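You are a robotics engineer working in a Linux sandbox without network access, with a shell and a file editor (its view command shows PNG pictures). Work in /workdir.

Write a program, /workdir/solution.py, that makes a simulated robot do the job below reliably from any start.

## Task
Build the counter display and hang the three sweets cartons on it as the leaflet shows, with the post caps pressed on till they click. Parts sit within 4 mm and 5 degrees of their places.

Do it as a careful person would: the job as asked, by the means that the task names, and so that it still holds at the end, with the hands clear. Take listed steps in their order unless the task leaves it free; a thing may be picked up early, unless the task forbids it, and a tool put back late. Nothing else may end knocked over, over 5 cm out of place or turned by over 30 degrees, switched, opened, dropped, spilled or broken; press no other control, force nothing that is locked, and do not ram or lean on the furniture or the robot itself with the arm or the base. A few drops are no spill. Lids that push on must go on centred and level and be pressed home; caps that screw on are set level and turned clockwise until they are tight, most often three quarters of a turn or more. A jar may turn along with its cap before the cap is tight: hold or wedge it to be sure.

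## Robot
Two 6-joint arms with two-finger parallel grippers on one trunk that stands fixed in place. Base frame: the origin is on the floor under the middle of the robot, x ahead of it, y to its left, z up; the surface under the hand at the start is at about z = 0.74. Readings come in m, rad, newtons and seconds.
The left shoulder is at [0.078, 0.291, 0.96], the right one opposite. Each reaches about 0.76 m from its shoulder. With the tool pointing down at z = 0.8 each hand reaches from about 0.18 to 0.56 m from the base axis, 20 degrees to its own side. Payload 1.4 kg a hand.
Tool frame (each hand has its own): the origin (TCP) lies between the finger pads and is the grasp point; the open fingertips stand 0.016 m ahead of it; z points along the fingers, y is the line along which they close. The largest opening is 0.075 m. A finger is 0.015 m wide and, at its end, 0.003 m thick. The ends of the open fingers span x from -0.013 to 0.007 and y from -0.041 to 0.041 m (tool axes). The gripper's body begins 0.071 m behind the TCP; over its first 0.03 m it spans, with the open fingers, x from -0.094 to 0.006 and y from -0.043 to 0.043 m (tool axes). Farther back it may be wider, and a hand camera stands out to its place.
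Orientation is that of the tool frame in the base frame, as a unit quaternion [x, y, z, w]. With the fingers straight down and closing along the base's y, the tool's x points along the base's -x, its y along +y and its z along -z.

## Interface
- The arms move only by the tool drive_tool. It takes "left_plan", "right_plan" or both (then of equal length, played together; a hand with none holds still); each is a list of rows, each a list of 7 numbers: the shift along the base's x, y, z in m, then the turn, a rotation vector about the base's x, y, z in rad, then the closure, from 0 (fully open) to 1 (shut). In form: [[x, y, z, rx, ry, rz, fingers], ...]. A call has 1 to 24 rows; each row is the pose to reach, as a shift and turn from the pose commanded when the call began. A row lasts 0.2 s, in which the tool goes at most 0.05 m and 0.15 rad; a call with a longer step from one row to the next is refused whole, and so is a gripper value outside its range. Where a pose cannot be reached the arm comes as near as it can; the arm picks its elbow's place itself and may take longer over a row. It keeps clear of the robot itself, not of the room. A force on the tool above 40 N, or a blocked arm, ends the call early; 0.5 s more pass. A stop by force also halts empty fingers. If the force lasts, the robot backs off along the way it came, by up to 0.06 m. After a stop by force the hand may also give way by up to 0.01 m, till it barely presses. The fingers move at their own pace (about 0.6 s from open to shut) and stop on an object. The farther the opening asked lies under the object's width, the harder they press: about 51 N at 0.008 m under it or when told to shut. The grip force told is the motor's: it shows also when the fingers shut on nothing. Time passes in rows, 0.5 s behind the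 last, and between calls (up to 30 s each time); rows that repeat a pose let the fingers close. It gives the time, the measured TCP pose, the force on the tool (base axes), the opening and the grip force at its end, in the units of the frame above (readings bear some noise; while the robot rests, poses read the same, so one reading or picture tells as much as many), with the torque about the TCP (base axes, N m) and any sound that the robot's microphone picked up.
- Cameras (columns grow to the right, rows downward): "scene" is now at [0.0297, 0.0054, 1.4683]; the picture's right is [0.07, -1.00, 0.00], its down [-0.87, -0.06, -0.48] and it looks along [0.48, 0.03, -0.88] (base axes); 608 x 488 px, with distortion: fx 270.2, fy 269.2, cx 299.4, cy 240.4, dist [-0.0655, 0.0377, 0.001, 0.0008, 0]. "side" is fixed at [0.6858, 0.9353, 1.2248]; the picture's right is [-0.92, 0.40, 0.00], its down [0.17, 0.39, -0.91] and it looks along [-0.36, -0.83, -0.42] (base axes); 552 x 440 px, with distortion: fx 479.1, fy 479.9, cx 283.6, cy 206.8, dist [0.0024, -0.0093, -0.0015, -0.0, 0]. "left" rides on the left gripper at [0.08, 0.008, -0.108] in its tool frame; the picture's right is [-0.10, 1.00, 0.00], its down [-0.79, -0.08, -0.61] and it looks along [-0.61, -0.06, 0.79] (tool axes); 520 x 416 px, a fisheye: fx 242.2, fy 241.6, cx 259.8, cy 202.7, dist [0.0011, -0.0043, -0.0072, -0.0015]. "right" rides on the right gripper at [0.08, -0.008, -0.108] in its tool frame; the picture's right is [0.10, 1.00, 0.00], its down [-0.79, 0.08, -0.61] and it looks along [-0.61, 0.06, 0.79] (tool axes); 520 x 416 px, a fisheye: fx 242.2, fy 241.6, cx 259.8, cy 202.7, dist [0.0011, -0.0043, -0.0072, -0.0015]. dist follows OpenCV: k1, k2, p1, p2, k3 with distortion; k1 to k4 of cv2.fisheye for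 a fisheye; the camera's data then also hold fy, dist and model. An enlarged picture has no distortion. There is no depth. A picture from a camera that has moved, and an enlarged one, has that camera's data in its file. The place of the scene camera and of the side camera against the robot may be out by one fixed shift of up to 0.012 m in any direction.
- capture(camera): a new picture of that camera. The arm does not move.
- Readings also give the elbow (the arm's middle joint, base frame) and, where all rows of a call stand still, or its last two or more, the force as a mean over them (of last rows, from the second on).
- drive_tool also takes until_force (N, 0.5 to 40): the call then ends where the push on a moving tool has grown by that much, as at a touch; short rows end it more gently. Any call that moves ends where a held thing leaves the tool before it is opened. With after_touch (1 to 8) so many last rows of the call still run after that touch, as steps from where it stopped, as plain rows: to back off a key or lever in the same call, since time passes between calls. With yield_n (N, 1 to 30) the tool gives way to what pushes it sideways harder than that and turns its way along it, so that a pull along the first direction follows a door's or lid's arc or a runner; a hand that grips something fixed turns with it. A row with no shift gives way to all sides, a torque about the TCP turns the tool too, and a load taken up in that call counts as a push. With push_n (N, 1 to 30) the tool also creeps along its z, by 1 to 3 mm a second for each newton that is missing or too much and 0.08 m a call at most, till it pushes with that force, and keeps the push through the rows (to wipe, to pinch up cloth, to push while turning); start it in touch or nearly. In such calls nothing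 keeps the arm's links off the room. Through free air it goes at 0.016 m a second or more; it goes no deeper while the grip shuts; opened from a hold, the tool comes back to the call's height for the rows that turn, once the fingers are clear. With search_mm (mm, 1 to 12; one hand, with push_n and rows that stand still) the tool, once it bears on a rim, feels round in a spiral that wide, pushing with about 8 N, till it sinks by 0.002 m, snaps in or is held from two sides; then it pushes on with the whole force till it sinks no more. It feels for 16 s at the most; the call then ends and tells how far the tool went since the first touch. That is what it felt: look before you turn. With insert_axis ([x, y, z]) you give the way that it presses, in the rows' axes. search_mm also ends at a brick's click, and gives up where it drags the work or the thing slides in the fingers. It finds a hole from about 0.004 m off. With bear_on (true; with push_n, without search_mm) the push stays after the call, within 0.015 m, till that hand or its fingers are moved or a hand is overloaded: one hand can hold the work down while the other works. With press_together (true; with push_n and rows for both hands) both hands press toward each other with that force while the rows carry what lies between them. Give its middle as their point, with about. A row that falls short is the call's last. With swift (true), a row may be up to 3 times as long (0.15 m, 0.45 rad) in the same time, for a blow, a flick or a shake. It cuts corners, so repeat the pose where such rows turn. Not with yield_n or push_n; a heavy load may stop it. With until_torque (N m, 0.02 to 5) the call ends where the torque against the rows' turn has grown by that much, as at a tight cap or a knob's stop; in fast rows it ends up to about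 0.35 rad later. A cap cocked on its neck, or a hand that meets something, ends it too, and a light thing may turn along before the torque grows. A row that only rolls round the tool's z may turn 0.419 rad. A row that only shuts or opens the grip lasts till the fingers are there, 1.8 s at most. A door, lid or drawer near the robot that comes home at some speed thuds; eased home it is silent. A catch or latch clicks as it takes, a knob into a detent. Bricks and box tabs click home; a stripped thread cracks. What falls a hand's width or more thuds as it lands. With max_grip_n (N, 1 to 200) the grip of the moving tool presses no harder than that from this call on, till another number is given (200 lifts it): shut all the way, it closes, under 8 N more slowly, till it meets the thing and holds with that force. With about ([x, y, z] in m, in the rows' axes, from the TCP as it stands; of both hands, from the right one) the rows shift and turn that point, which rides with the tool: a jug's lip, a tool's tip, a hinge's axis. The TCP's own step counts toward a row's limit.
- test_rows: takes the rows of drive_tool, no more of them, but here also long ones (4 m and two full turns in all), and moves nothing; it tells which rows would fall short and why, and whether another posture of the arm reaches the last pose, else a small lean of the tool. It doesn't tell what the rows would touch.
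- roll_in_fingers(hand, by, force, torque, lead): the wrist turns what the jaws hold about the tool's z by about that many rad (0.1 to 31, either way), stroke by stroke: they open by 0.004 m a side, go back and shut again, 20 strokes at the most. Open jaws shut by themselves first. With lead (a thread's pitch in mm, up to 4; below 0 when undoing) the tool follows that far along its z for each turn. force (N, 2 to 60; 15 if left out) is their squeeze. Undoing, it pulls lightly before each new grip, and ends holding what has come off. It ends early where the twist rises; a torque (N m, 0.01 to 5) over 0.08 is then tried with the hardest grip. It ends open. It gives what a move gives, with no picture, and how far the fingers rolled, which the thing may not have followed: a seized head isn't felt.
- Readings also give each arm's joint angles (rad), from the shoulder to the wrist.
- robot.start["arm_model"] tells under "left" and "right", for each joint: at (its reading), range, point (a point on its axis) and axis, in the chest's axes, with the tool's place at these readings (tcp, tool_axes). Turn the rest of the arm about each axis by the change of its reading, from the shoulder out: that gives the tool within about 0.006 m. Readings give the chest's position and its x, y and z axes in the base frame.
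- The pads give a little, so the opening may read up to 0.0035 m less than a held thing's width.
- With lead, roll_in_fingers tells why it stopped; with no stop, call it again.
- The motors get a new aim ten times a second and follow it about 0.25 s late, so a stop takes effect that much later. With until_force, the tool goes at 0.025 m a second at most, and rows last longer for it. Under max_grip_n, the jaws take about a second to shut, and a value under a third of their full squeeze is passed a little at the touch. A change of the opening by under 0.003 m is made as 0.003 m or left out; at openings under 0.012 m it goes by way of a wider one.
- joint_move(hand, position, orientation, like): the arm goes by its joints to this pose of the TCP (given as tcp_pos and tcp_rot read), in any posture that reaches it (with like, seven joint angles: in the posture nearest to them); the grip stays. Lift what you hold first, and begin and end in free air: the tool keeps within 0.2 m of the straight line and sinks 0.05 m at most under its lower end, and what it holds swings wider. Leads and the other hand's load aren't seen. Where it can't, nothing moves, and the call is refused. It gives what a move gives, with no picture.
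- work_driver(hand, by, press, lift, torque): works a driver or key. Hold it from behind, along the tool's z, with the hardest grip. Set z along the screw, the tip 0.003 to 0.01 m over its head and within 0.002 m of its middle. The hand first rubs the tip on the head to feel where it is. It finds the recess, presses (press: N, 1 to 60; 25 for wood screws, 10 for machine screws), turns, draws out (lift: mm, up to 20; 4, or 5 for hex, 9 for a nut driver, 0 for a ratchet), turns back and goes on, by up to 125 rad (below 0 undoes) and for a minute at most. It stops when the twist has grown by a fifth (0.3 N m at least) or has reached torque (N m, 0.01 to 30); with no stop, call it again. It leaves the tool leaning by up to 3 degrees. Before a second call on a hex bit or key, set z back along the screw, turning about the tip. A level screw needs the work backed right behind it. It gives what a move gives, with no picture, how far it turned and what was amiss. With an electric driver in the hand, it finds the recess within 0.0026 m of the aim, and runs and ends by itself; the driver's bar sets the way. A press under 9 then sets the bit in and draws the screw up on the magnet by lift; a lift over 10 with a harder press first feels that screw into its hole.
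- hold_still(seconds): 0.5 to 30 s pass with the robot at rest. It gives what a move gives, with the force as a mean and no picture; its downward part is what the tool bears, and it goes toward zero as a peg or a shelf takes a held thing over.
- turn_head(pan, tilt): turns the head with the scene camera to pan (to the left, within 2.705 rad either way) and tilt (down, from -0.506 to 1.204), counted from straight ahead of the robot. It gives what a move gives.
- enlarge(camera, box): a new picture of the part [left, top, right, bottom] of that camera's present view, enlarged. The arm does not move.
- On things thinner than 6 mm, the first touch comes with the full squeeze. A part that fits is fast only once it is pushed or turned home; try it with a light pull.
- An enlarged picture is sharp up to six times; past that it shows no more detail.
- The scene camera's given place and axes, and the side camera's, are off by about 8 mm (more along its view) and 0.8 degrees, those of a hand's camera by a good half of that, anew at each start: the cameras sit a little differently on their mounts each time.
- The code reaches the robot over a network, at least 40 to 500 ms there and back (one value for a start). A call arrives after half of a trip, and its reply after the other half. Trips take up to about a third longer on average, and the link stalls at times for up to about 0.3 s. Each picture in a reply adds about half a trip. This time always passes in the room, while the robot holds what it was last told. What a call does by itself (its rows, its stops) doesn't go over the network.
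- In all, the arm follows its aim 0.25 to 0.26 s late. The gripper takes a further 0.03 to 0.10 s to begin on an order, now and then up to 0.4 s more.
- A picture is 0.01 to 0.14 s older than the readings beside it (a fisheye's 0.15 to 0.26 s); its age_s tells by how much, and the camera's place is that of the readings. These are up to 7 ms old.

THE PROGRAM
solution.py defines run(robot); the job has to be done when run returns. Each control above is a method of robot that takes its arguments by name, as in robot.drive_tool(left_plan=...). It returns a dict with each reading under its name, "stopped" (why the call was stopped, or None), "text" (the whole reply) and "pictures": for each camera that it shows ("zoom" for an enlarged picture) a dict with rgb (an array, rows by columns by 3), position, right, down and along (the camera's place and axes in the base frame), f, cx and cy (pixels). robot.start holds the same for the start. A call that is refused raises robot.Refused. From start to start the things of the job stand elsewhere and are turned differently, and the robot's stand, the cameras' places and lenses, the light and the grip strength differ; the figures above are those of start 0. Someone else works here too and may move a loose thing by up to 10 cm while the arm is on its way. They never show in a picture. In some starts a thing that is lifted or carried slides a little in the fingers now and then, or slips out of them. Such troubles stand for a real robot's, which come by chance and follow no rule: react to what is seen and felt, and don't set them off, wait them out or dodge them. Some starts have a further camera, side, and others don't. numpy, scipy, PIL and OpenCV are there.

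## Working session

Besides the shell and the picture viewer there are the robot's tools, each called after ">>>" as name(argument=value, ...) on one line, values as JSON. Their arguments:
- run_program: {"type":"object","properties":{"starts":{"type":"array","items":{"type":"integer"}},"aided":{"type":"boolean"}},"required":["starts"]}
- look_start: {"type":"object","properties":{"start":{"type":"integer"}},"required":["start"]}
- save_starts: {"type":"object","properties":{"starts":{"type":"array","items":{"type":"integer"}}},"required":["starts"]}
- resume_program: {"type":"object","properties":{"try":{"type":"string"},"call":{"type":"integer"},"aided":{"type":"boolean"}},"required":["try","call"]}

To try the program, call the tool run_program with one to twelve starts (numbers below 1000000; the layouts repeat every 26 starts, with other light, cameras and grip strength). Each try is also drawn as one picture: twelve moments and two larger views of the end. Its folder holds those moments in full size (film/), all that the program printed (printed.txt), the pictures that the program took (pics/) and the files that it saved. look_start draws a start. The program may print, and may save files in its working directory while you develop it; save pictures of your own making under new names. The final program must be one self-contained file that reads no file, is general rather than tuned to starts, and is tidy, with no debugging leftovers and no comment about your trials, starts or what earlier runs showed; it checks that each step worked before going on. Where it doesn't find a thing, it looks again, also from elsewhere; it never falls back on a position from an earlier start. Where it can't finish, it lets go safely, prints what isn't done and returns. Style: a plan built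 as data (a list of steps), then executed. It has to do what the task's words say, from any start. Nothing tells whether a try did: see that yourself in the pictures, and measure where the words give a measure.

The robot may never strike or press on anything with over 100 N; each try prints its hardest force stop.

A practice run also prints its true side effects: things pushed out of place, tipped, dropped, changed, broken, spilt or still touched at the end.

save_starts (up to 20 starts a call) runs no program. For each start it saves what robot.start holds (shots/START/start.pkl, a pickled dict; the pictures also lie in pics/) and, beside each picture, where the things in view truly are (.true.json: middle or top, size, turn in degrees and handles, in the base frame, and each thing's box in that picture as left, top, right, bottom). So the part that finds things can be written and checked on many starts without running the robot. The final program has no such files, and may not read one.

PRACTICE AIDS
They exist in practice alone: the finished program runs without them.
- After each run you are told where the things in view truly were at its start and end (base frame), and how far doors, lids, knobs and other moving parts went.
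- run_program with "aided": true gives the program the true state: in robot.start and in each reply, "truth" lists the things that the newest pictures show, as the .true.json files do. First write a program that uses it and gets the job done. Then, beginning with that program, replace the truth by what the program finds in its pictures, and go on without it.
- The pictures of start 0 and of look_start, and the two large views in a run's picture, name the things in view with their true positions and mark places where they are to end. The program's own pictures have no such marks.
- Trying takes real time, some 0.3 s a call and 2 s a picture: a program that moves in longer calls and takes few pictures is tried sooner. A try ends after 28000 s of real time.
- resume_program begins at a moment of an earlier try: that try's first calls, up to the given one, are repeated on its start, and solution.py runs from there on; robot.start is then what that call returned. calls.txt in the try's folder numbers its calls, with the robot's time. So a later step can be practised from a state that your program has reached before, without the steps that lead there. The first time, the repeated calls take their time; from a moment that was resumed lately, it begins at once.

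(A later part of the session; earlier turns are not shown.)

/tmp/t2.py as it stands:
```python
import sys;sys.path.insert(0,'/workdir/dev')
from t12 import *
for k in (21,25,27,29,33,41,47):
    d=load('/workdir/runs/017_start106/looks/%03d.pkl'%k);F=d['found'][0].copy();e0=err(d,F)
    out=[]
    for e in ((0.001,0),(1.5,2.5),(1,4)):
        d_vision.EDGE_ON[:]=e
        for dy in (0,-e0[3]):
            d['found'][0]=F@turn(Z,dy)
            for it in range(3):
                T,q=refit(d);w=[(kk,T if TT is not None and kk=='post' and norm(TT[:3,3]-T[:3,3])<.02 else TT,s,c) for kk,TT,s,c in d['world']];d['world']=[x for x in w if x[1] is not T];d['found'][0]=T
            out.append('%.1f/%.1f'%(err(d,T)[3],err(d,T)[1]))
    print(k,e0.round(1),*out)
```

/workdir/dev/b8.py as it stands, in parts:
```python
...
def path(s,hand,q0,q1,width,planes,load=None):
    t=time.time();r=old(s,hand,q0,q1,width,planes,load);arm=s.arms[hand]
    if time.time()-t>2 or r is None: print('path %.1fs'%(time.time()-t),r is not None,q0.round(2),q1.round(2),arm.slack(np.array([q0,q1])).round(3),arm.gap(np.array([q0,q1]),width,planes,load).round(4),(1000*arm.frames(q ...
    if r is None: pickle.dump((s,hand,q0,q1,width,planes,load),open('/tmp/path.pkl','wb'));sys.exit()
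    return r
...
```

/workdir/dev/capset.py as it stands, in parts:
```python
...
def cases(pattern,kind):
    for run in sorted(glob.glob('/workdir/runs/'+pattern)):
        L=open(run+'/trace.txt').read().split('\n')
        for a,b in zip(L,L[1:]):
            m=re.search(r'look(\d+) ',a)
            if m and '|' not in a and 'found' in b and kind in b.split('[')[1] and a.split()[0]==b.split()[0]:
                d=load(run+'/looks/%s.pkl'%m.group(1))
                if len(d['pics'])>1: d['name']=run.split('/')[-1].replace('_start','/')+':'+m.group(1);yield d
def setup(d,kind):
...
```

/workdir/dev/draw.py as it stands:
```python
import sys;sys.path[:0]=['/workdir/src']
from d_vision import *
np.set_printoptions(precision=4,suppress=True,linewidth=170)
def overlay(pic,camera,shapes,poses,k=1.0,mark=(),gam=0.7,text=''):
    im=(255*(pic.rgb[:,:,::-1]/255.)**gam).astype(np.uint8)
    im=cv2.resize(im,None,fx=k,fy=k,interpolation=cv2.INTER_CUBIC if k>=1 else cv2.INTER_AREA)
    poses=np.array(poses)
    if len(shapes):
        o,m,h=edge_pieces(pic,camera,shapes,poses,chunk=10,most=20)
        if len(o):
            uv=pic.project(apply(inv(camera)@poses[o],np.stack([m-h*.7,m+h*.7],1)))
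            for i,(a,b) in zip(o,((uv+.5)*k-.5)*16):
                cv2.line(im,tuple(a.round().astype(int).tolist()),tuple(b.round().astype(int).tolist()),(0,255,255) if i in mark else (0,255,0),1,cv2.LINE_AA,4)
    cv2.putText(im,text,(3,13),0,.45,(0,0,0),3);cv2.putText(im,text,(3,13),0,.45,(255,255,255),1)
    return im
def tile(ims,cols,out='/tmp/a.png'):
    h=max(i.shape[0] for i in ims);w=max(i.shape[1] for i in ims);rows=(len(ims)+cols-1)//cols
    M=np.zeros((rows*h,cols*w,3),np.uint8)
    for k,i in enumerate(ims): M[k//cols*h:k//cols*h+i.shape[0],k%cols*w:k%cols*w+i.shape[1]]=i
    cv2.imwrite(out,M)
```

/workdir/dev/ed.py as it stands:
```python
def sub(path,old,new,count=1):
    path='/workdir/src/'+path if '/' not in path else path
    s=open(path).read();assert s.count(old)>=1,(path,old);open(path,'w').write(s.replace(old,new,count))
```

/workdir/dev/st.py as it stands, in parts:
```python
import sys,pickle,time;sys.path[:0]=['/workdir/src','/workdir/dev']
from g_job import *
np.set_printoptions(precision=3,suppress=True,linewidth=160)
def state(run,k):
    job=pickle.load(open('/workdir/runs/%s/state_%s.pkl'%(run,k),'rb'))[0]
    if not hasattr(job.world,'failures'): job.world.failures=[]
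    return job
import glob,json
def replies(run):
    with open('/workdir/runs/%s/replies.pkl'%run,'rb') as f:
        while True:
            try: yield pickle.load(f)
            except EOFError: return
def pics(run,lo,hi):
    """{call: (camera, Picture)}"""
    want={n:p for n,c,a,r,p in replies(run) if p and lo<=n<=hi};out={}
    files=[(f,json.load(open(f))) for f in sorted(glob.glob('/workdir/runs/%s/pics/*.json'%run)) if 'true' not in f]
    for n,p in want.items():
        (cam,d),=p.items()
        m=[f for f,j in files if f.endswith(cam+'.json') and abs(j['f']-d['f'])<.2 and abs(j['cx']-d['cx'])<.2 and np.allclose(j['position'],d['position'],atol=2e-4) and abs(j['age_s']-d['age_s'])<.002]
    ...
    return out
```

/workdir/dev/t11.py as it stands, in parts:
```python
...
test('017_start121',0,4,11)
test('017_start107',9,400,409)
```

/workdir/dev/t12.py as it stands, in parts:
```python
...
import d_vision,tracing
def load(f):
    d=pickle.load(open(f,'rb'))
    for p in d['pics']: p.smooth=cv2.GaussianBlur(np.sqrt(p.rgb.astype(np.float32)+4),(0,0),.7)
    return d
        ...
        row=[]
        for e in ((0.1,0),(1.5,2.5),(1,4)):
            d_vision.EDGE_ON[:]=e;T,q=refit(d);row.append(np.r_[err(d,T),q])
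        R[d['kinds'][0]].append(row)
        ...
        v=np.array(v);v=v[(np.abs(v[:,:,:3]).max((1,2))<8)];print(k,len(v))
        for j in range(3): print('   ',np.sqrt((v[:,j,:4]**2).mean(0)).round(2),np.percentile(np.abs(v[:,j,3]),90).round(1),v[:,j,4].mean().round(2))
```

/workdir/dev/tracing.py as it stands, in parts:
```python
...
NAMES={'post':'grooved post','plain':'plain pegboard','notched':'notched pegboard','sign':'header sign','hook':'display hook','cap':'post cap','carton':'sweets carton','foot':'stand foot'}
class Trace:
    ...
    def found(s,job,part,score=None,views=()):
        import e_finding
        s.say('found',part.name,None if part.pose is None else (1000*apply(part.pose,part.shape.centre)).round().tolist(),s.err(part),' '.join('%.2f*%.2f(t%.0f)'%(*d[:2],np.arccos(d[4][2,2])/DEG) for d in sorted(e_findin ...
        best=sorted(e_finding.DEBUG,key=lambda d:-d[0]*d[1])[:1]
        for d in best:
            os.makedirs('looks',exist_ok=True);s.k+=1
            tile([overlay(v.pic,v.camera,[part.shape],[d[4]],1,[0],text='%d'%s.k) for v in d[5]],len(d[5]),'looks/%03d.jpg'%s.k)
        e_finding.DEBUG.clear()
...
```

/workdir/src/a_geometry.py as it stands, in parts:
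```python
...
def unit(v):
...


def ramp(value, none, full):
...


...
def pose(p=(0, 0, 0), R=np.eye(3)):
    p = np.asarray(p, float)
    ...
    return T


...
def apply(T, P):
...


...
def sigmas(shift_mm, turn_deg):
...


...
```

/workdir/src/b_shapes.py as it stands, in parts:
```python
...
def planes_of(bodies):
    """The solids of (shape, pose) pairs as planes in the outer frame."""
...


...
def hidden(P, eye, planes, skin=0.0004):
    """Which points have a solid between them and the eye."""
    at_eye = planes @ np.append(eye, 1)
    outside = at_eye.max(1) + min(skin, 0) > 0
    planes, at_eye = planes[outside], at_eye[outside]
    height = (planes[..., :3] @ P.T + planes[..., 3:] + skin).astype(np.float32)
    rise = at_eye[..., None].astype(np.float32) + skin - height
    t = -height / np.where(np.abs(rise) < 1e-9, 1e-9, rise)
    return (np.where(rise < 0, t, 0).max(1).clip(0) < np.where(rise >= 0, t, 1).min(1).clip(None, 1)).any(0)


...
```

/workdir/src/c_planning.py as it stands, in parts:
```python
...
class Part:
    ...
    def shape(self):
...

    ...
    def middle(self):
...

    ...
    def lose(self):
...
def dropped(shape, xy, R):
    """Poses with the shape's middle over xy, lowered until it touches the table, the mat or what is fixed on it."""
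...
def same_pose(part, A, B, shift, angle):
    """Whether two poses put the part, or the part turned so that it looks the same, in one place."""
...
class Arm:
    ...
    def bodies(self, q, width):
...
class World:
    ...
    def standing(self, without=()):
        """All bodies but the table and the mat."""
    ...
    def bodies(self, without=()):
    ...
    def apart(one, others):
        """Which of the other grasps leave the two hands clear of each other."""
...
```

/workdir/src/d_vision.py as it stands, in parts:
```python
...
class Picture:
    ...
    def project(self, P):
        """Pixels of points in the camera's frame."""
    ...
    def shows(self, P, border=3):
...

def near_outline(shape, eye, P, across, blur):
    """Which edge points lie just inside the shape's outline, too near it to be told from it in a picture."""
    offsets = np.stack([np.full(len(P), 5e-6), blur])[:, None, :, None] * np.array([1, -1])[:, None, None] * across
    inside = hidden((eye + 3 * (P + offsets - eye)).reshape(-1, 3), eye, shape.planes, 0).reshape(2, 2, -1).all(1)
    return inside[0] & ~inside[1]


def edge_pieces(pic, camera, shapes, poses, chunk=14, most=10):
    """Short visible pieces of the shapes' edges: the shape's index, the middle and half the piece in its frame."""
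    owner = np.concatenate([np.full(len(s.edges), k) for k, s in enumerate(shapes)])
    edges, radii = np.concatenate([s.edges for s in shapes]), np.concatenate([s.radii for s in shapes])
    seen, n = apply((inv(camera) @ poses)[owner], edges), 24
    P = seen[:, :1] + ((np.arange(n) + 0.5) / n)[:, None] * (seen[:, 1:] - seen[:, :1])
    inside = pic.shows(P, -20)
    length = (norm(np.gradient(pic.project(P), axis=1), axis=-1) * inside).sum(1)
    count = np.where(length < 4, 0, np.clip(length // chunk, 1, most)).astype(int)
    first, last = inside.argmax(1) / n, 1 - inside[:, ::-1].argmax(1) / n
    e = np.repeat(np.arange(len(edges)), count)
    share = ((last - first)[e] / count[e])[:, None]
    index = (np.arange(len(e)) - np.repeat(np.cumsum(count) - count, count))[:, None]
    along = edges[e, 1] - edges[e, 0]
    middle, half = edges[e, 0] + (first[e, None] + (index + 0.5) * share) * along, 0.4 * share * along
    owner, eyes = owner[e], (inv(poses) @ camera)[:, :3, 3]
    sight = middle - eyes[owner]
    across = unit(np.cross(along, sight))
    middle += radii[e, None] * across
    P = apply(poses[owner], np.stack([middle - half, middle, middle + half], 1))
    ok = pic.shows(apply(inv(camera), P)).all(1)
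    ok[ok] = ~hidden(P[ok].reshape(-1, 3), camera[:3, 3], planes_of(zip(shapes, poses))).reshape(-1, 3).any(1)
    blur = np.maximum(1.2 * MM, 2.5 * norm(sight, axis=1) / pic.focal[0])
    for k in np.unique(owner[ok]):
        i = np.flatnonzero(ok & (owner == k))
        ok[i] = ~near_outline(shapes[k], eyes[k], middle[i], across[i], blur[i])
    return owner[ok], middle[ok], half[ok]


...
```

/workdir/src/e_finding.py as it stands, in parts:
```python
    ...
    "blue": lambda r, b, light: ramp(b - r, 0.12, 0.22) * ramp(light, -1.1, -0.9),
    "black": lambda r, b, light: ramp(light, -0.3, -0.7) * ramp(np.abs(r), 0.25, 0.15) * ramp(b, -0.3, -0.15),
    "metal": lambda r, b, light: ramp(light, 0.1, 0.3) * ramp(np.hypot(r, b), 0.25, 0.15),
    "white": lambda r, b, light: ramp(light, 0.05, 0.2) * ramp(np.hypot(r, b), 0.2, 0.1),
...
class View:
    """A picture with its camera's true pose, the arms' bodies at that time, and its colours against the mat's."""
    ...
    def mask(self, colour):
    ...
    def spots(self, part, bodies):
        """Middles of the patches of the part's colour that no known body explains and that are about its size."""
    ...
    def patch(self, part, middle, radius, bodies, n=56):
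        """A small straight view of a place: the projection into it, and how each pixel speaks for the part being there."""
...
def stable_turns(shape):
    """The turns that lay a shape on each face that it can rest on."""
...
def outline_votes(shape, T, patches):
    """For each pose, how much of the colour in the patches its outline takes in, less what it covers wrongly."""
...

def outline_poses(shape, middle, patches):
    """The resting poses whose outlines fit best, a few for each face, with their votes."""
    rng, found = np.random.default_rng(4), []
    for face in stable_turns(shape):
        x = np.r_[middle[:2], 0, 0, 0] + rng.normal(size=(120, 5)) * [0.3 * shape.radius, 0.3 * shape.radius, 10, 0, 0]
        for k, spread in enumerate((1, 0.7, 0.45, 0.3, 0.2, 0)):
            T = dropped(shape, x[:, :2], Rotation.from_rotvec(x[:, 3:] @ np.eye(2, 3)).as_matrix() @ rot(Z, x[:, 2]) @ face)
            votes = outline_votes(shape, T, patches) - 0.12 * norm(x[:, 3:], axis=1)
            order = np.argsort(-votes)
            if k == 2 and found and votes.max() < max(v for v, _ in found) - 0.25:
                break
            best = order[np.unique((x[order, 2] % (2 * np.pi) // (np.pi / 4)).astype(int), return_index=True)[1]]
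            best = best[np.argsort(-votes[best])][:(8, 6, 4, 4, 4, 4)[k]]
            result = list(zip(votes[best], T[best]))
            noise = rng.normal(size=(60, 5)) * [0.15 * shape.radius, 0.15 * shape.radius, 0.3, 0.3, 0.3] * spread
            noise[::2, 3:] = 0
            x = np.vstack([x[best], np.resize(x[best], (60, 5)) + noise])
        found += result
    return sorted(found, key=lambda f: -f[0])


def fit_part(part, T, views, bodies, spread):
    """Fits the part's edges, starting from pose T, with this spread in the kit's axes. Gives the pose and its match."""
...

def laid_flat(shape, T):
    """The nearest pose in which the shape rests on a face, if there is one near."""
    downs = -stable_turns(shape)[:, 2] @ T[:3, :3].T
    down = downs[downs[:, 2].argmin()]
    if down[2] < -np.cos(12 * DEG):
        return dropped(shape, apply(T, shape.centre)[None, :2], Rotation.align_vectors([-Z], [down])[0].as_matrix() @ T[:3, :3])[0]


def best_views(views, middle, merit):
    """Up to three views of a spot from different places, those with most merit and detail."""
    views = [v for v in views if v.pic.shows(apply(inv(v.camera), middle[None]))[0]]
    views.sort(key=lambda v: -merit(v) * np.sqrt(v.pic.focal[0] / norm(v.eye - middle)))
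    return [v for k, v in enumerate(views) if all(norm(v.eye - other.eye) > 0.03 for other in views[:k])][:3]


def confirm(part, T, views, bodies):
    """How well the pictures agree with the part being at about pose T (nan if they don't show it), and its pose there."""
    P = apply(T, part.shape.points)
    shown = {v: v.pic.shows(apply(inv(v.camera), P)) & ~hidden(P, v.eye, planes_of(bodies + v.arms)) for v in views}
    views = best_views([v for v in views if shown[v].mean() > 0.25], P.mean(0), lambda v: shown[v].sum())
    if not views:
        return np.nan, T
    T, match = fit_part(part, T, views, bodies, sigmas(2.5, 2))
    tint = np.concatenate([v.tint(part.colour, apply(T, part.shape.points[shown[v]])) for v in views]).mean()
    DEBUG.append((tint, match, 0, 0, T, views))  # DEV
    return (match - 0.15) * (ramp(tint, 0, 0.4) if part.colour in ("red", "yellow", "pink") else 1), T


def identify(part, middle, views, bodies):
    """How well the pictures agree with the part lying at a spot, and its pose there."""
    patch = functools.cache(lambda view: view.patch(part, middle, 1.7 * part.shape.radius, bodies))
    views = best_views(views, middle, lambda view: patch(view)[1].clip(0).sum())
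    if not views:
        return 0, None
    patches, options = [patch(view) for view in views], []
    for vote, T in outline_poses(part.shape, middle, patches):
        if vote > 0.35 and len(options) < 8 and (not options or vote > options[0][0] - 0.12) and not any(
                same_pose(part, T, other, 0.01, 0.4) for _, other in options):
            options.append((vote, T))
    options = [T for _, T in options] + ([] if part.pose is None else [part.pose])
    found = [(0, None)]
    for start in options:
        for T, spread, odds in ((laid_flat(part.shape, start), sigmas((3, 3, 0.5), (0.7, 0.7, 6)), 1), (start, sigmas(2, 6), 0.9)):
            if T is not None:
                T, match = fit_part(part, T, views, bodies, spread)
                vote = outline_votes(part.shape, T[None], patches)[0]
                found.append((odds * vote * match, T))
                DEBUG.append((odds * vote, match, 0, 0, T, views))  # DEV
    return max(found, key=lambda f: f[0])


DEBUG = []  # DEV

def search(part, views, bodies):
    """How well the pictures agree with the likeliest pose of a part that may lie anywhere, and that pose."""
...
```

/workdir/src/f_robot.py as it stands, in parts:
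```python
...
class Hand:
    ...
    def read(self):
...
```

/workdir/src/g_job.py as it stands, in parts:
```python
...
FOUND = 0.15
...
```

View /tmp/a.png

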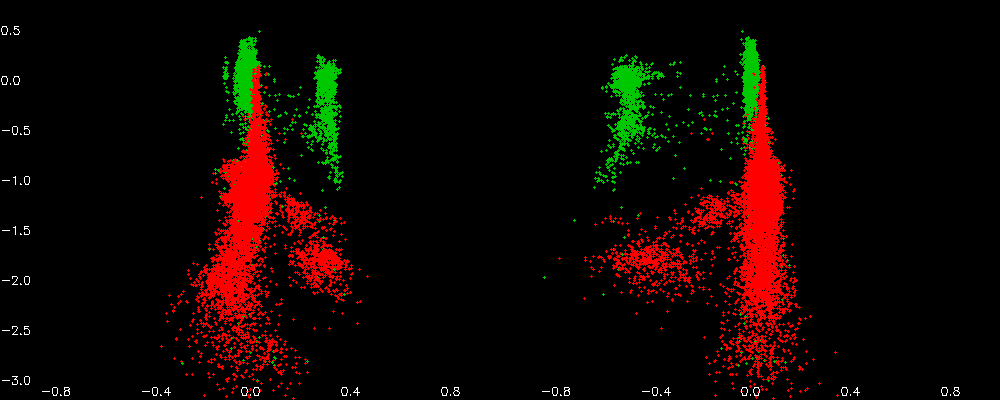

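```bash
cd /workdir; cat > /tmp/e7.py <<'EOF'
from ed import sub
E='src/e_finding.py'
sub(E,'''    "black": lambda r, b, light: ramp(light, -0.3, -0.7) * ramp(np.abs(r), 0.25, 0.15) * ramp(b, -0.3, -0.15),
''','''    "black": lambda r, b, light: np.max([ramp(light, -0.3, -0.7) * ramp(np.abs(r), 0.25, 0.15) * ramp(b, -0.3, -0.15),
                                         ramp(light, -1, -1.3) * ramp(r, 0.65, 0.5),
                                         0.5 * ramp(b, 0.015, 0.035) * ramp(np.abs(r - 0.04), 0.06, 0.04)], axis=0),
''')
sub(E,'''            T = dropped(shape, x[:, :2], Rotation.from_rotvec(x[:, 3:] @ np.eye(2, 3)).as_matrix() @ rot(Z, x[:, 2]) @ face)
            votes = outline_votes(shape, T, patches) - 0.12 * norm(x[:, 3:], axis=1)
''','''            level = rot(Z, x[:, 2]) @ face
            R = Rotation.from_rotvec(x[:, 3:] @ np.eye(2, 3)).as_matrix() @ level
            T = dropped(shape, x[:, :2], R)
            votes = outline_votes(shape, T, patches) - 0.12 * norm(x[:, 3:], axis=1) - unrest(shape, x[:, :2], R, level)
''')
sub(E,'''def outline_poses(''','''def unrest(shape, xy, R, level):
    """How much higher, as a share of its size, a shape lies when turned by R than when level: it would fall back."""
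    return apply(dropped(shape, xy, R) - dropped(shape, xy, level), shape.centre)[:, 2].clip(0) / shape.radius


def outline_poses(''')
s=open(E).read()
a=s.index('def laid_flat('); b=s.index('def best_views(')
s=s[:a]+'''def levelled(shape, R):
    """The turn nearest to R in which the shape rests on a face."""
    downs = -stable_turns(shape)[:, 2] @ R.T
    return Rotation.align_vectors([-Z], [downs[downs[:, 2].argmin()]])[0].as_matrix() @ R


'''+s[b:]
a=s.index('    patches, options = [patch(view)'); b=s.index('DEBUG = []')
s=s[:a]+'''    patches, shape, starts = [patch(view) for view in views], part.shape, []
    poses = outline_poses(shape, middle, patches)
    for vote, T in poses:
        if vote > max(0.2, poses[0][0] - 0.3) and len(starts) < 10 and not any(same_pose(part, T, other, 0.006, 0.4) for other in starts):
            starts.append(T)
    found = [(0, None)]
    for start in starts + ([] if part.pose is None else [part.pose]):
        flat = dropped(shape, apply(start, shape.centre)[None, :2], levelled(shape, start[:3, :3]))[0]
        for T, spread, odds in ((flat, sigmas((3, 3, 0.5), (0.7, 0.7, 6)), 1), (start, sigmas(2, 6), 0.9)):
            T, match = fit_part(part, T, views, bodies, spread)
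            vote = outline_votes(shape, T[None], patches)[0]
            wobble = unrest(shape, apply(T, shape.centre)[None, :2], T[:3, :3], levelled(shape, T[:3, :3]))[0]
            found.append((odds * match**2 * np.sqrt(max(vote, 0)) * max(1 - 2 * wobble, 0.5), T))
            DEBUG.append((found[-1][0] / (match + 1e-9), match, vote, (wobble, odds), T, views))  # DEV
    return max(found, key=lambda f: f[0])


'''+s[b:]
open(E,'w').write(s)
EOF
PYTHONPATH=dev python3 /tmp/e7.py; cd dev; cat > t13.py <<'EOF'
# identify on saved looks: candidates with truth labels -> /tmp/cands_KIND_i.pkl
from capset import *
import e_finding
kind,i0,n=sys.argv[1],int(sys.argv[2]),int(sys.argv[3]);out=[]
for i,d in enumerate(cases('01[457]*',kind)):
    if i%n!=i0: continue
    try: w,V,part,t=setup(d,kind)
    except Exception as e: continue
    if t is None: continue
    c=apply(inv(d['K']),t['centre']);m=part.middle
    if norm(c-m)>.03: continue
    keep=part.pose;part.pose=None;e_finding.DEBUG.clear();t0=time.time()
    sc,T=identify(part,m,V,w.standing([part]));row=[]
    for s,match,vote,(wob,odds),T,_ in e_finding.DEBUG:
        tilt=np.arccos(T[2,2].clip(-1,1))/DEG
        row.append((match,vote,wob,odds,norm(apply(T,part.shape.centre)-c)<.004 and abs(tilt-t['tilt'])<12,tilt,t['tilt'],1000*norm(apply(T,part.shape.centre)-c)))
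    out.append((d['name'],np.array(row).reshape(-1,8),time.time()-t0))
pickle.dump(out,open('/tmp/cands_%s_%d.pkl'%(kind,i0),'wb'))
EOF
cat > t14.py <<'EOF'
import pickle,glob,sys,numpy as np
D=[x for f in glob.glob('/tmp/cands_%s_*.pkl'%sys.argv[1]) for x in pickle.load(open(f,'rb'))]
print(len(D),'time %.1f'%np.mean([d[2] for d in D]),'no right candidate:',[d[0] for d in D if not d[1][:,4].any()])
for pm,pv,kw in((1,1,0),(1,1,2),(2,1,2),(2,.5,2),(3,.5,2),(2,.25,2),(2,.5,0),(2,.5,4)):
    bad=[];good=[]
    for n,r,_ in D:
        if not r[:,4].any(): continue
        s=r[:,3]*r[:,0]**pm*r[:,1].clip(0)**pv*np.maximum(1-kw*r[:,2],.5);k=s.argmax()
        (good if r[k,4] else bad).append(s[k] if r[k,4] else '%s(t%.0f/%.0f e%.0f)'%(n[4:],*r[k,5:]))
    print(pm,pv,kw,'good',np.percentile(good,[0,10,50]).round(2),bad)
EOF
(OMP_NUM_THREADS=1 python3 t13.py cap 0 2 & OMP_NUM_THREADS=1 python3 t13.py cap 1 2; wait); python3 t14.py cap
```

```text
99 time 1.2 no right candidate: ['017/106:109', '017/125:065', '017/125:069', '015/47:068', '015/47:076', '015/47:081', '017/107:075', '017/107:093', '017/107:107', '017/121:077', '017/125:067', '017/125:071']
1 1 0 good [0.4  0.49 0.56] ['54:075(t177/0 e8)', '54:093(t70/0 e21)', '66:105(t180/0 e1)', '66:109(t180/0 e1)', '66:113(t180/0 e1)', '66:117(t180/0 e1)', '107:110(t97/180 e8)', '118:026(t0/0 e4)', '121:079(t179/0 e1)', '54:072(t171/0 e13)', '54:078(t73/0 e21)', '54:084(t173/0 e9)', '66:103(t180/0 e1)', '66:107(t180/0 e1)', '66:111(t180/0 e1)', '66:115(t180/0 e1)', '107:113(t180/180 e4)', '121:089(t1/26 e5)']
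1 1 2 good [0.39 0.47 0.55] ['54:075(t179/0 e2)', '54:093(t179/0 e1)', '66:105(t180/0 e1)', '66:109(t180/0 e1)', '66:113(t180/0 e1)', '66:117(t180/0 e1)', '107:110(t97/180 e8)', '118:026(t0/0 e4)', '121:079(t179/0 e1)', '54:072(t179/0 e11)', '54:078(t179/0 e1)', '66:103(t180/0 e1)', '66:107(t180/0 e1)', '66:111(t180/0 e1)', '66:115(t180/0 e1)', '107:113(t180/180 e4)']
2 1 2 good [0.19 0.26 0.35] ['54:075(t177/0 e8)', '66:105(t180/0 e1)', '66:109(t180/0 e1)', '66:113(t180/0 e1)', '66:117(t180/0 e1)', '107:110(t97/180 e8)', '118:026(t0/0 e4)', '54:072(t179/0 e11)', '66:103(t180/0 e1)', '66:107(t180/0 e1)', '66:111(t180/0 e1)', '66:115(t180/0 e1)', '107:113(t172/180 e5)']
2 0.5 2 good [0.2  0.28 0.38] ['66:105(t180/0 e1)', '66:109(t180/0 e1)', '66:113(t180/0 e1)', '66:117(t180/0 e1)', '107:110(t97/180 e8)', '118:026(t0/0 e4)', '54:072(t179/0 e11)', '66:103(t180/0 e1)', '66:107(t180/0 e1)', '66:111(t180/0 e1)', '66:115(t180/0 e1)', '107:113(t172/180 e5)', '121:089(t1/26 e5)']
3 0.5 2 good [0.1  0.16 0.24] ['66:105(t177/0 e1)', '66:109(t180/0 e1)', '66:113(t180/0 e1)', '66:117(t180/0 e1)', '107:110(t97/180 e8)', '118:026(t0/0 e4)', '54:072(t179/0 e11)', '66:103(t180/0 e1)', '66:107(t180/0 e1)', '66:111(t180/0 e1)', '66:115(t180/0 e1)', '107:113(t0/180 e3)', '121:089(t1/26 e5)']
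2 0.25 2 good [0.21 0.29 0.39] ['66:105(t180/0 e1)', '66:109(t180/0 e1)', '66:113(t180/0 e1)', '66:117(t180/0 e1)', '107:110(t97/180 e8)', '118:026(t0/0 e4)', '54:072(t179/0 e11)', '66:103(t180/0 e1)', '66:107(t180/0 e1)', '66:111(t180/0 e1)', '66:115(t180/0 e1)', '107:113(t0/180 e3)', '121:089(t1/26 e5)']
2 0.5 0 good [0.2  0.3  0.39] ['54:075(t177/0 e8)', '66:105(t177/0 e1)', '66:109(t180/0 e1)', '66:113(t180/0 e1)', '66:117(t180/0 e1)', '107:110(t97/180 e8)', '118:026(t0/0 e4)', '121:079(t8/0 e5)', '54:072(t171/0 e13)', '66:103(t180/0 e1)', '66:107(t180/0 e1)', '66:111(t180/0 e1)', '66:115(t180/0 e1)', '107:113(t172/180 e5)', '121:089(t1/26 e5)']
2 0.5 4 good [0.2  0.28 0.38] ['66:105(t180/0 e1)', '66:109(t180/0 e1)', '66:113(t180/0 e1)', '66:117(t180/0 e1)', '107:110(t97/180 e8)', '118:026(t0/0 e4)', '54:072(t179/0 e11)', '66:103(t180/0 e1)', '66:107(t180/0 e1)', '66:111(t180/0 e1)', '66:115(t180/0 e1)', '107:113(t0/180 e3)', '121:089(t1/26 e5)']
```

```bash
cd /workdir/dev; python3 capset.py '01[57]*' 66:103 66:105 125:065 125:067 106:109 47:068 47:076 121:077 54:072 107:110; python3 - <<'EOF'
import pickle,glob,numpy as np
np.set_printoptions(precision=2,suppress=True,linewidth=150)
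D={x[0][4:]:x[1] for f in glob.glob('/tmp/cands_cap_*.pkl') for x in pickle.load(open(f,'rb'))}
for k in '66:103 66:105 125:065 125:067 106:109 47:068 121:077'.split():
    r=D[k];print(k,*[x.round(2).tolist() for x in r[np.argsort(-r[:,0])[:3]]])
EOF
```

```text
66:103 [0.48, 0.91, 0.0, 1.0, 0.0, 179.97, 0.0, 0.73] [0.44, 0.68, 0.03, 0.9, 0.0, 92.7, 0.0, 8.9] [0.42, 0.93, 0.06, 0.9, 0.0, 175.08, 0.0, 0.55]
66:105 [0.49, 0.84, 0.03, 0.9, 0.0, 177.21, 0.0, 1.25] [0.48, 0.75, 0.03, 0.9, 0.0, 95.54, 0.0, 10.21] [0.45, 0.84, 0.0, 1.0, 0.0, 179.94, 0.0, 0.6]
125:065 [0.64, 0.9, 0.0, 0.9, 0.0, 10.91, 24.0, 3.01] [0.6, 0.77, 0.0, 0.9, 0.0, 11.09, 24.0, 5.23] [0.5, 0.85, 0.0, 1.0, 0.0, 0.04, 24.0, 4.42]
125:067 [0.58, 0.81, 0.0, 0.9, 0.0, 13.28, 24.0, 5.27] [0.5, 0.68, 0.0, 0.9, 0.0, 14.33, 24.0, 5.67] [0.44, 0.82, 0.0, 0.9, 0.0, 104.29, 24.0, 13.31]
106:109 [0.56, 0.62, 0.01, 0.9, 0.0, 90.8, 0.0, 9.38] [0.48, 0.61, 0.0, 1.0, 0.0, 90.33, 0.0, 10.72] [0.31, 0.59, 0.01, 0.9, 0.0, 88.65, 0.0, 8.96]
47:068
121:077 [0.59, 0.65, 0.01, 1.0, 0.0, 179.12, 0.0, 2.05] [0.47, 0.84, 0.04, 0.9, 0.0, 177.01, 0.0, 12.3] [0.42, 0.85, 0.05, 0.9, 0.0, 3.86, 0.0, 9.76]
```

View /tmp/a.png

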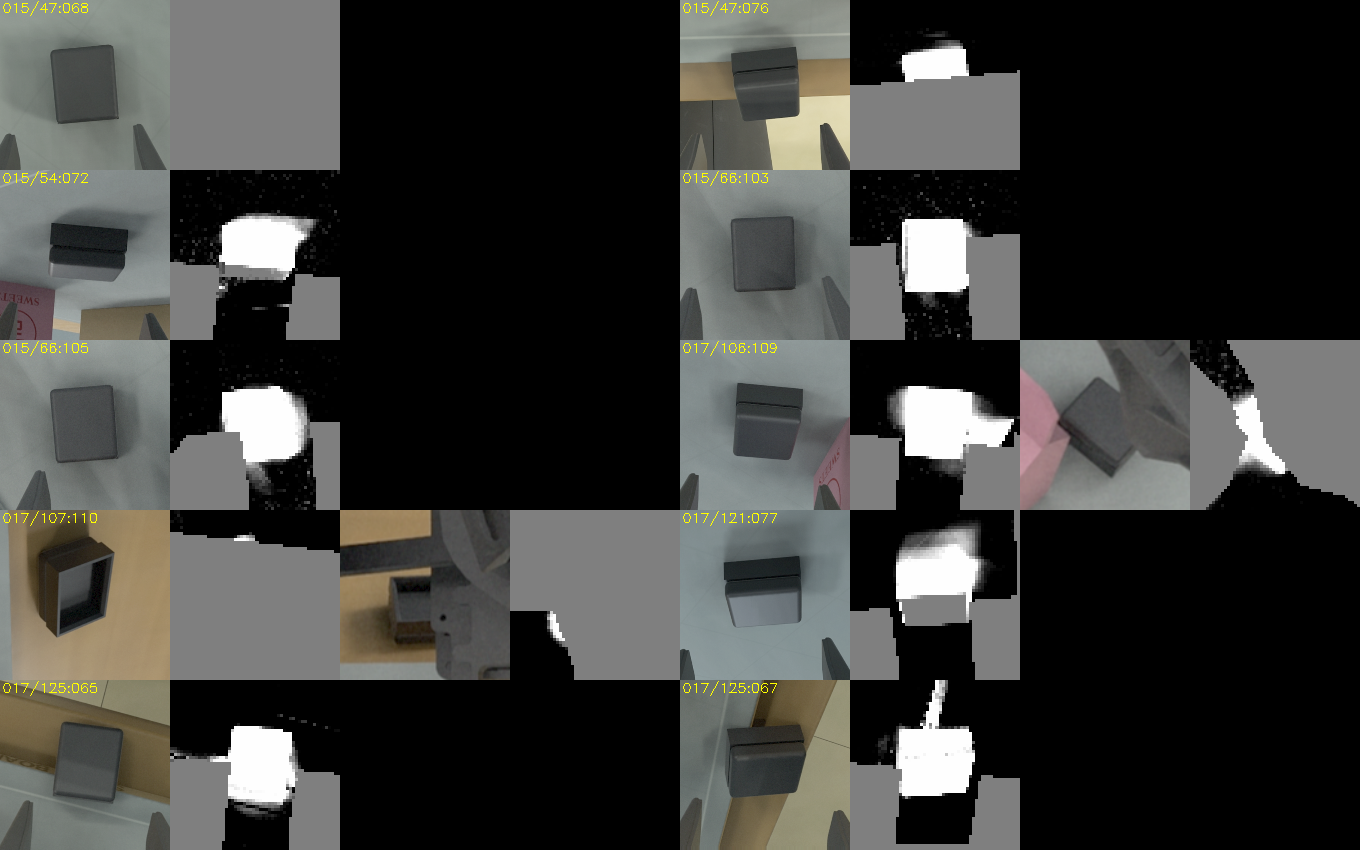

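```bash
cd /workdir/dev; cat > /tmp/t4.py <<'EOF'
import sys;sys.path.insert(0,'/workdir/dev')
from capset import *
for d in cases('01[57]*','cap'):
    if d['name'][4:] not in '47:068 47:076 107:110 107:091 107:107'.split(): continue
    w,V,part,t=setup(d,'cap');v=V[1]
    P=(part.middle+[0,0,0])[None]
    print(d['name'],'eye',v.eye.round(3),apply(d['kit'],v.eye).round(3),'mid',part.middle.round(3),[k for k,b in enumerate(w.standing([part])) if hidden(P,v.eye,planes_of([b]),-1.5*MM)[0]],
      [(k,j) for k,b in enumerate(v.arms) for j,pl in enumerate(planes_of([b])) if hidden(P,v.eye,pl[None],-8*MM)[0]], apply(inv(d['tool']),P).round(3),d['width'])
EOF
python3 /tmp/t4.py
```

```text
015/47:068 eye [-0.129  0.122  0.199] [0.345 0.041 0.948] mid [-0.124  0.135  0.008] [] [(4, 2)] [[-0.001  0.004  0.058]] 0.0384
015/47:076 eye [-0.11   0.032  0.162] [ 0.362 -0.049  0.911] mid [-0.218  0.015  0.005] [] [(4, 2)] [[-0.     0.001  0.059]] 0.0384
017/107:091 eye [ 0.07  -0.129  0.137] [ 0.591 -0.058  0.886] mid [ 0.177 -0.195  0.007] [] [] [[ 0.03  -0.003  0.058]] 0.0294
017/107:107 eye [ 0.102 -0.316  0.14 ] [ 0.624 -0.245  0.889] mid [ 0.177 -0.195  0.008] [] [(13, 2)] [[ 0.002 -0.003  0.063]] 0.0303
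017/107:110 eye [ 0.082 -0.096  0.121] [ 0.602 -0.025  0.87 ] mid [ 0.178 -0.195  0.009] [] [(13, 2)] [[0.034 0.    0.056]] 0.0303
```

```bash
cd /workdir; cat > /tmp/e8.py <<'EOF'
from ed import sub
E='src/e_finding.py'
sub('src/b_shapes.py','outside = at_eye.max(1) + min(skin, 0) > 0','outside = at_eye.max(1) + 2 * min(skin, 0) > 0')
s=open(E).read()
a=s.index('    found = [(0, None)]\n    for start in starts'); b=s.index('DEBUG = []')
s=s[:a]+'''
    def judge(T, loose):
        T, match = fit_part(part, T, views, bodies, sigmas(2, 6) if loose else sigmas((3, 3, 0.5), (0.7, 0.7, 6)))
        vote = outline_votes(shape, T[None], patches)[0]
        wobble = unrest(shape, apply(T, shape.centre)[None, :2], T[:3, :3], levelled(shape, T[:3, :3]))[0]
        same_face = part.pose is not None and max((T @ same)[2, :3] @ part.pose[2, :3] for same in SAME[part.kind]) > 0.8
        odds = (0.9 if loose else 1) * (1.25 if same_face else 1) * max(1 - 2 * wobble, 0.5)
        DEBUG.append((odds * match * np.sqrt(max(vote, 0)), match, vote, (wobble, 0.9 if loose else 1), T, views))  # DEV
        return odds * match**2 * np.sqrt(max(vote, 0)), T

    starts += [] if part.pose is None else [part.pose]
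    flat = [judge(dropped(shape, apply(T, shape.centre)[None, :2], levelled(shape, T[:3, :3]))[0], False) for T in starts]
    tilted = sorted((judge(T, True) for T in starts), key=lambda f: -f[0])
    return max([(0, None), *flat, *tilted, *(judge(T, True) for _, T in tilted[:2])], key=lambda f: f[0])


'''+s[b:]
open(E,'w').write(s)
EOF
PYTHONPATH=dev python3 /tmp/e8.py; cd dev; (OMP_NUM_THREADS=1 python3 t13.py cap 0 2 & OMP_NUM_THREADS=1 python3 t13.py cap 1 2; wait); python3 t14.py cap | sed -n '1p;5p';  (OMP_NUM_THREADS=1 python3 t13.py carton 0 2 & OMP_NUM_THREADS=1 python3 t13.py carton 1 2; wait); python3 t14.py carton | sed -n '1,2p;5p'
```

```text
99 time 1.3 no right candidate: ['017/106:109', '017/125:065', '017/125:069', '015/47:076', '017/107:075', '017/121:077', '017/125:067', '017/125:071']
2 0.5 2 good [0.24 0.29 0.38] ['54:075(t177/0 e8)', '66:105(t180/0 e1)', '66:109(t180/0 e1)', '66:113(t180/0 e1)', '66:117(t180/0 e1)', '118:026(t0/0 e4)', '47:068(t180/0 e1)', '47:081(t179/0 e2)', '54:072(t179/0 e11)', '66:103(t180/0 e1)', '66:107(t91/0 e10)', '66:111(t180/0 e1)', '66:115(t180/0 e1)', '121:089(t1/26 e5)']
25 time 1.4 no right candidate: []
1 1 0 good [0.39 0.42 0.47] []
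2 0.5 2 good [0.24 0.27 0.36] []
```

```bash
cd /workdir; cat > /tmp/e9.py <<'EOF'
from ed import sub
D='src/d_vision.py'
s=open(D).read()
a=s.index('def near_outline('); b=s.index('def edge_pieces(')
s=s[:a]+'''def crowded(sight, half, centre, focal):
    """Which edge pieces run so close inside another that a picture cannot tell them apart. All is relative to the eye."""
    across, far = unit(np.cross(half, sight)), norm(sight, axis=1, keepdims=True)
    across *= np.where(across @ centre > 0, -1, 1)[:, None]
    along = np.cross(across, sight / far)
    inward = -sight @ across.T
    beside = np.abs(sight / far @ along.T) < 1.25 * np.abs((half * along).sum(1)) / far.T
    return (beside & (np.abs(across @ across.T) > 0.97) & (inward > 1e-7) & (inward < np.maximum(1.2 * MM, 2.5 * far / focal))).any(1)


'''+s[b:]
open(D,'w').write(s)
sub(D,'''    sight = middle - eyes[owner]
    across = unit(np.cross(along, sight))
    middle += radii[e, None] * across
''','''    middle += radii[e, None] * unit(np.cross(along, middle - eyes[owner]))
''')
sub(D,'''    blur = np.maximum(1.2 * MM, 2.5 * norm(sight, axis=1) / pic.focal[0])
''','')
sub(D,'~near_outline(shapes[k], eyes[k], middle[i], across[i], blur[i])','~crowded(middle[i] - eyes[k], half[i], shapes[k].centre - eyes[k], pic.focal[0])')
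EOF
PYTHONPATH=dev python3 /tmp/e9.py; cd dev; sed -i 's/for e in ((0.001,0),(1.5,2.5),(1,4)):/for e in (0,):/; s/        d_vision.EDGE_ON\[:\]=e/        pass/' /tmp/t2.py; python3 - <<'EOF'
s=open('/workdir/dev/t12.py').read()
s=s.replace("for e in ((0.1,0),(1.5,2.5),(1,4)):\n            d_vision.EDGE_ON[:]=e;","for e in (lambda s,*a:np.zeros(len(s),bool),CROWDED):\n            d_vision.crowded=e;").replace("range(3): print","range(2): print").replace("def load(f)","CROWDED=d_vision.crowded\ndef load(f)")
open('/workdir/dev/t12.py','w').write(s)
EOF
(OMP_NUM_THREADS=1 python3 t12.py 0 2 > /tmp/o1 & OMP_NUM_THREADS=1 python3 /tmp/t2.py; wait; cat /tmp/o1);  (OMP_NUM_THREADS=1 python3 t13.py cap 0 2 & OMP_NUM_THREADS=1 python3 t13.py cap 1 2; wait); python3 t14.py cap | sed -n '1p;5p'
```

```text
21 [-0.1 -1.5 -2.5 -3. ] -2.3/-1.4 -0.2/-1.0
25 [-0.  -0.6  0.8 -0.8] -0.5/-0.5 -0.4/-0.5
27 [-0.8 -1.4  0.3 -3. ] -2.0/-1.3 -0.2/-1.0
29 [ 0.1 -1.4  0.6 -2. ] -1.9/-1.4 -0.1/-1.1
33 [-0.2 -1.2  0.2 -2. ] -2.1/-1.1 -0.5/-0.9
41 [ 0.  -0.1  1.3 -2.9] -3.1/-0.1 0.1/0.4
47 [ 0.6 -0.9  0.7 -3.2] -3.3/-0.9 0.0/-0.4
post 35
    [0.53 0.73 0.76 1.78] 3.0 0.71
    [0.54 0.71 0.78 1.7 ] 3.0 0.7
plain 17
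    [1.05 1.62 0.34 0.16] 0.2 0.62
    [0.99 1.61 0.39 0.16] 0.2 0.62
notched 12
    [0.63 0.49 0.52 0.18] 0.3 0.57
    [0.68 0.53 0.5  0.19] 0.3 0.58
hook 47
    [1.57 0.76 1.11 0.83] 1.1 0.53
    [1.62 0.75 1.   0.79] 0.8 0.51
sign 10
    [0.31 0.37 0.73 0.21] 0.4 0.62
    [0.33 0.36 0.72 0.21] 0.4 0.62
cap 28
    [1.28 0.79 1.13 0.48] 0.8 0.66
    [1.01 0.76 0.97 0.44] 0.7 0.66
carton 11
    [0.59 0.43 0.45 0.82] 0.9 0.56
    [0.54 0.47 0.39 0.74] 0.6 0.6
99 time 1.4 no right candidate: ['017/106:109', '017/125:069', '015/47:076', '017/121:077']
2 0.5 2 good [0.15 0.28 0.51] ['54:075(t180/0 e2)', '54:093(t180/0 e1)', '121:079(t179/0 e1)', '54:072(t180/0 e2)', '54:078(t180/0 e1)', '54:084(t174/0 e11)']
```

```bash
cd /workdir; cat > /tmp/e10.py <<'EOF'
from ed import sub
E='src/e_finding.py'
sub(E,'''        DEBUG.append((odds * match * np.sqrt(max(vote, 0)), match, vote, (wobble, 0.9 if loose else 1), T, views))  # DEV
        return odds * match**2 * np.sqrt(max(vote, 0)), T
''','''        DEBUG.append((odds * match * np.sqrt(max(vote, 0)), match, vote, (wobble, 0.9 if loose else 1), T, views))  # DEV
        return odds * match**2 * np.sqrt(max(vote, 0)), match * vote, T
''')
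sub(E,'''    return max([(0, None), *flat, *tilted, *(judge(T, True) for _, T in tilted[:2])], key=lambda f: f[0])
''','''    return max([(0, 0, None), *flat, *tilted, *(judge(T, True) for *_, T in tilted[:2])], key=lambda f: f[0])[1:]
''')
sub('dev/tracing.py',"'%.2f*%.2f(t%.0f)'%(*d[:2],np.arccos(d[4][2,2])/DEG)","'v%.2f m%.2f(t%.0f)'%(d[2],d[1],np.arccos(d[4][2,2].clip(-1,1))/DEG)")
sub(E,"DEBUG.append((tint, match, 0, 0, T, views))","DEBUG.append((1, match, tint, 0, T, views))")
EOF
PYTHONPATH=dev python3 /tmp/e10.py; cd dev; cat > t15.py <<'EOF'
# survey from head tiles only
from st import *
import e_finding,tracing
for run in sorted(glob.glob('/workdir/runs/'+sys.argv[1]))[int(sys.argv[2])::2]:
    run=run.split('/')[-1]
    try: job,K,_=pickle.load(open('/workdir/runs/%s/state_0.pkl'%run,'rb'))
    except Exception: continue
    w=job.world;P=pics(run,4,11);truth={}
    for n,c,a,r,p in replies(run):
        if n>29: break
        for t in r.get('truth',[]): truth[t['name'],round(t.get('centre',[0])[0],2)]=t
    V=[View(p,job.rig.head,[b for h in job.hands for b in h.arm.bodies(PARKED,OPEN)],job.rig.mat['scene']) for n,(c,p) in P.items()]
    for p in w.parts[9:]: p.lose()
    out=[];t0=time.time()
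    for p in w.parts[9:]:
        s,T=search(p,V,w.standing())
        if s<FOUND: out.append('%s NONE %.2f'%(p.colour,s));continue
        p.lay(T);t=min([t for t in truth.values() if tracing.NAMES[p.kind] in t['name'] and 'tilt' in t],key=lambda t:norm(apply(inv(K),t['centre'])-p.middle))
        out.append('%s %.2f e%.0f t%.0f/%d'%(p.colour[:3],s,1000*norm(apply(inv(K),t['centre'])-p.middle),np.arccos(T[2,2].clip(-1,1))/DEG,t['tilt']))
    print(run[4:],'%.0fs'%(time.time()-t0),' | '.join(out),flush=True)
EOF
(OMP_NUM_THREADS=1 python3 t15.py '01[457]*' 0 & OMP_NUM_THREADS=1 python3 t15.py '01[457]*' 1; wait)
```

```text
start47 7s red 0.45 e0 t0/0 | yel 0.41 e0 t0/0 | pin 0.47 e0 t0/0 | bla 0.56 e1 t0/0 | bla 0.45 e3 t5/24
start39 8s red 0.43 e0 t0/0 | yel 0.50 e0 t0/0 | pin 0.55 e1 t90/90 | bla 0.60 e0 t0/0 | bla 0.63 e1 t6/0
start47 7s red 0.45 e0 t0/0 | yel 0.41 e0 t0/0 | pin 0.47 e0 t0/0 | bla 0.56 e1 t0/0 | bla 0.46 e2 t163/24
start39 8s red 0.43 e0 t0/0 | yel 0.50 e0 t0/0 | pin 0.55 e1 t90/90 | bla 0.60 e1 t0/0 | bla 0.63 e1 t6/0
start66 5s red 0.50 e0 t0/0 | yel 0.41 e0 t0/0 | pin 0.45 e0 t0/0 | bla 0.49 e1 t23/23 | bla 0.58 e0 t0/0
start54 10s red 0.50 e0 t0/0 | yel 0.61 e0 t90/90 | pin 0.51 e0 t0/0 | bla 0.56 e0 t0/0 | bla 0.50 e0 t0/0
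start107 9s red 0.45 e0 t0/0 | yel 0.55 e0 t0/0 | pin 0.47 e0 t0/0 | bla 0.50 e0 t4/0 | bla 0.16 e194 t171/0
start106 5s red 0.44 e0 t0/0 | yel 0.60 e0 t90/90 | pin 0.50 e0 t0/0 | bla 0.59 e1 t0/0 | bla 0.60 e1 t0/0
start118 6s red 0.52 e0 t0/0 | yel 0.45 e0 t0/0 | pin 0.42 e0 t0/0 | bla 0.55 e3 t21/23 | bla 0.57 e1 t0/0
start121 10s red 0.56 e0 t0/0 | yel 0.44 e0 t0/0 | pin 0.47 e3 t90/90 | bla 0.63 e0 t4/0 | bla 0.41 e5 t8/26
start123 6s red 0.53 e0 t90/90 | yel 0.55 e0 t90/90 | pin 0.41 e0 t0/0 | bla 0.59 e0 t5/0 | black NONE 0.06
start125 6s red 0.38 e0 t0/0 | yel 0.40 e0 t0/0 | pin 0.41 e0 t0/0 | bla 0.54 e1 t0/0 | bla 0.39 e3 t8/24
```

```bash
cd /workdir/dev; cat > /tmp/t5.py <<'EOF'
import sys;sys.path.insert(0,'/workdir/dev')
from st import *
import e_finding
run='017_start107';job=state(run,0);w=job.world;P=pics(run,4,11)
V=[View(p,job.rig.head,[b for h in job.hands for b in h.arm.bodies(PARKED,OPEN)],job.rig.mat['scene']) for n,(c,p) in P.items()]
caps=w.parts[12:];print([p.middle for p in caps]);ims=[]
for p in caps:
    m=p.middle;T=p.pose;p.lose()
    sp=sorted((s for v in V for s in v.spots(p,w.standing())),key=lambda s:-s[0]);print([(round(a,2),(b*1000).round().tolist()[:2]) for a,b in sp])
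    print(identify(p,m,V,w.standing())[0]);p.lay(T)
    for v in V:
        u=v.pic.project(apply(inv(v.camera),m))
        if v.pic.shows(apply(inv(v.camera),m[None]))[0]: ims+=[cv2.getRectSubPix(v.pic.rgb,(200,200),tuple(map(float,u))),cv2.getRectSubPix(np.repeat((v.mask('black')*255).astype(np.uint8)[...,None],3,2),(200,200),tuple(map(float,u)))]
cv2.imwrite('/tmp/a.png',np.hstack(ims)[...,::-1])
EOF
python3 /tmp/t5.py
```

```text
[array([ 0.149, -0.207,  0.008]), array([-0.167,  0.356,  0.008])]
[(np.float64(0.95), [-18.0, -323.0]), (np.float64(0.88), [146.0, -207.0]), (np.float64(0.87), [-16.0, -260.0]), (np.float64(0.85), [-17.0, -267.0]), (np.float64(0.81), [-17.0, -322.0]), (np.float64(0.78), [-255.0, 307.0]), (np.float64(0.76), [-133.0, -354.0]), (np.float64(0.73), [35.0, 308.0]), (np.float64(0.64), [-142.0, 319.0]), (np.float64(0.64), [-254.0, 304.0]), (np.float64(0.55), [-13.0, -260.0]), (np.float64(0.53), [-14.0, -325.0]), (np.float64(0.52), [-14.0, -258.0]), (np.float64(0.52), [34.0, 323.0]), (np.float64(0.52), [34.0, 325.0]), (np.float64(0.51), [34.0, 325.0]), (np.float64(0.47), [-141.0, 334.0]), (np.float64(0.39), [-50.0, 316.0]), (np.float64(0.35), [-72.0, -97.0]), (np.float64(0.3), [84.0, -291.0]), (np.float64(0.28), [-14.0, -309.0]), (np.float64(0.26), [-133.0, 228.0]), (np.float64(0.26), [-254.0, 244.0]), (np.float64(0.25), [-56.0, 333.0]), (np.float64(0.24), [-56.0, 323.0]), (np.float64(0.23), [-127.0, -346.0]), (np.float64(0.23), [-13.0, -210.0]), (np.float64(0.22), [-255.0, 245.0]), (np.float64(0.21), [-133.0, 229.0]), (np.float64(0.2), [-173.0, -106.0]), (np.float64(0.2), [87.0, -292.0]), (np.float64(0.19), [87.0, -292.0]), (np.float64(0.19), [-205.0, -385.0]), (np.float64(0.18), [-13.0, -210.0]), (np.float64(0.15), [88.0, -203.0]), (np.float64(0.15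), [63.0, -313.0]), (np.float64(0.15), [-72.0, 123.0]), (np.float64(0.13), [48.0, 231.0]), (np.float64(0.13), [48.0, 231.0])]
0.5343691506101216
[(np.float64(0.95), [-18.0, -323.0]), (np.float64(0.87), [-16.0, -260.0]), (np.float64(0.85), [-17.0, -267.0]), (np.float64(0.81), [-17.0, -322.0]), (np.float64(0.78), [-255.0, 307.0]), (np.float64(0.76), [-133.0, -354.0]), (np.float64(0.73), [35.0, 308.0]), (np.float64(0.64), [-254.0, 304.0]), (np.float64(0.55), [-13.0, -260.0]), (np.float64(0.53), [-14.0, -325.0]), (np.float64(0.52), [-14.0, -258.0]), (np.float64(0.52), [34.0, 323.0]), (np.float64(0.52), [34.0, 325.0]), (np.float64(0.51), [34.0, 325.0]), (np.float64(0.39), [-50.0, 316.0]), (np.float64(0.35), [-72.0, -97.0]), (np.float64(0.35), [-153.0, 333.0]), (np.float64(0.3), [84.0, -291.0]), (np.float64(0.28), [-14.0, -309.0]), (np.float64(0.26), [-133.0, 228.0]), (np.float64(0.26), [-254.0, 244.0]), (np.float64(0.25), [-56.0, 333.0]), (np.float64(0.24), [-155.0, 344.0]), (np.float64(0.24), [-56.0, 323.0]), (np.float64(0.23), [-127.0, -346.0]), (np.float64(0.23), [-13.0, -210.0]), (np.float64(0.22), [-255.0, 245.0]), (np.float64(0.21), [-133.0, 229.0]), (np.float64(0.2), [-173.0, -106.0]), (np.float64(0.2), [87.0, -292.0]), (np.float64(0.19), [87.0, -292.0]), (np.float64(0.19), [-205.0, -385.0]), (np.float64(0.18), [-13.0, -210.0]), (np.float64(0.15), [88.0, -203.0]), (np.float64(0.15), [63.0, -313.0]), (np.float64(0.15), [-72.0, 123.0]), (np.float64(0.13), [48.0, 231.0]), (np.float64(0.13), [48.0, 231.0])]
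0.37905795087573557
```

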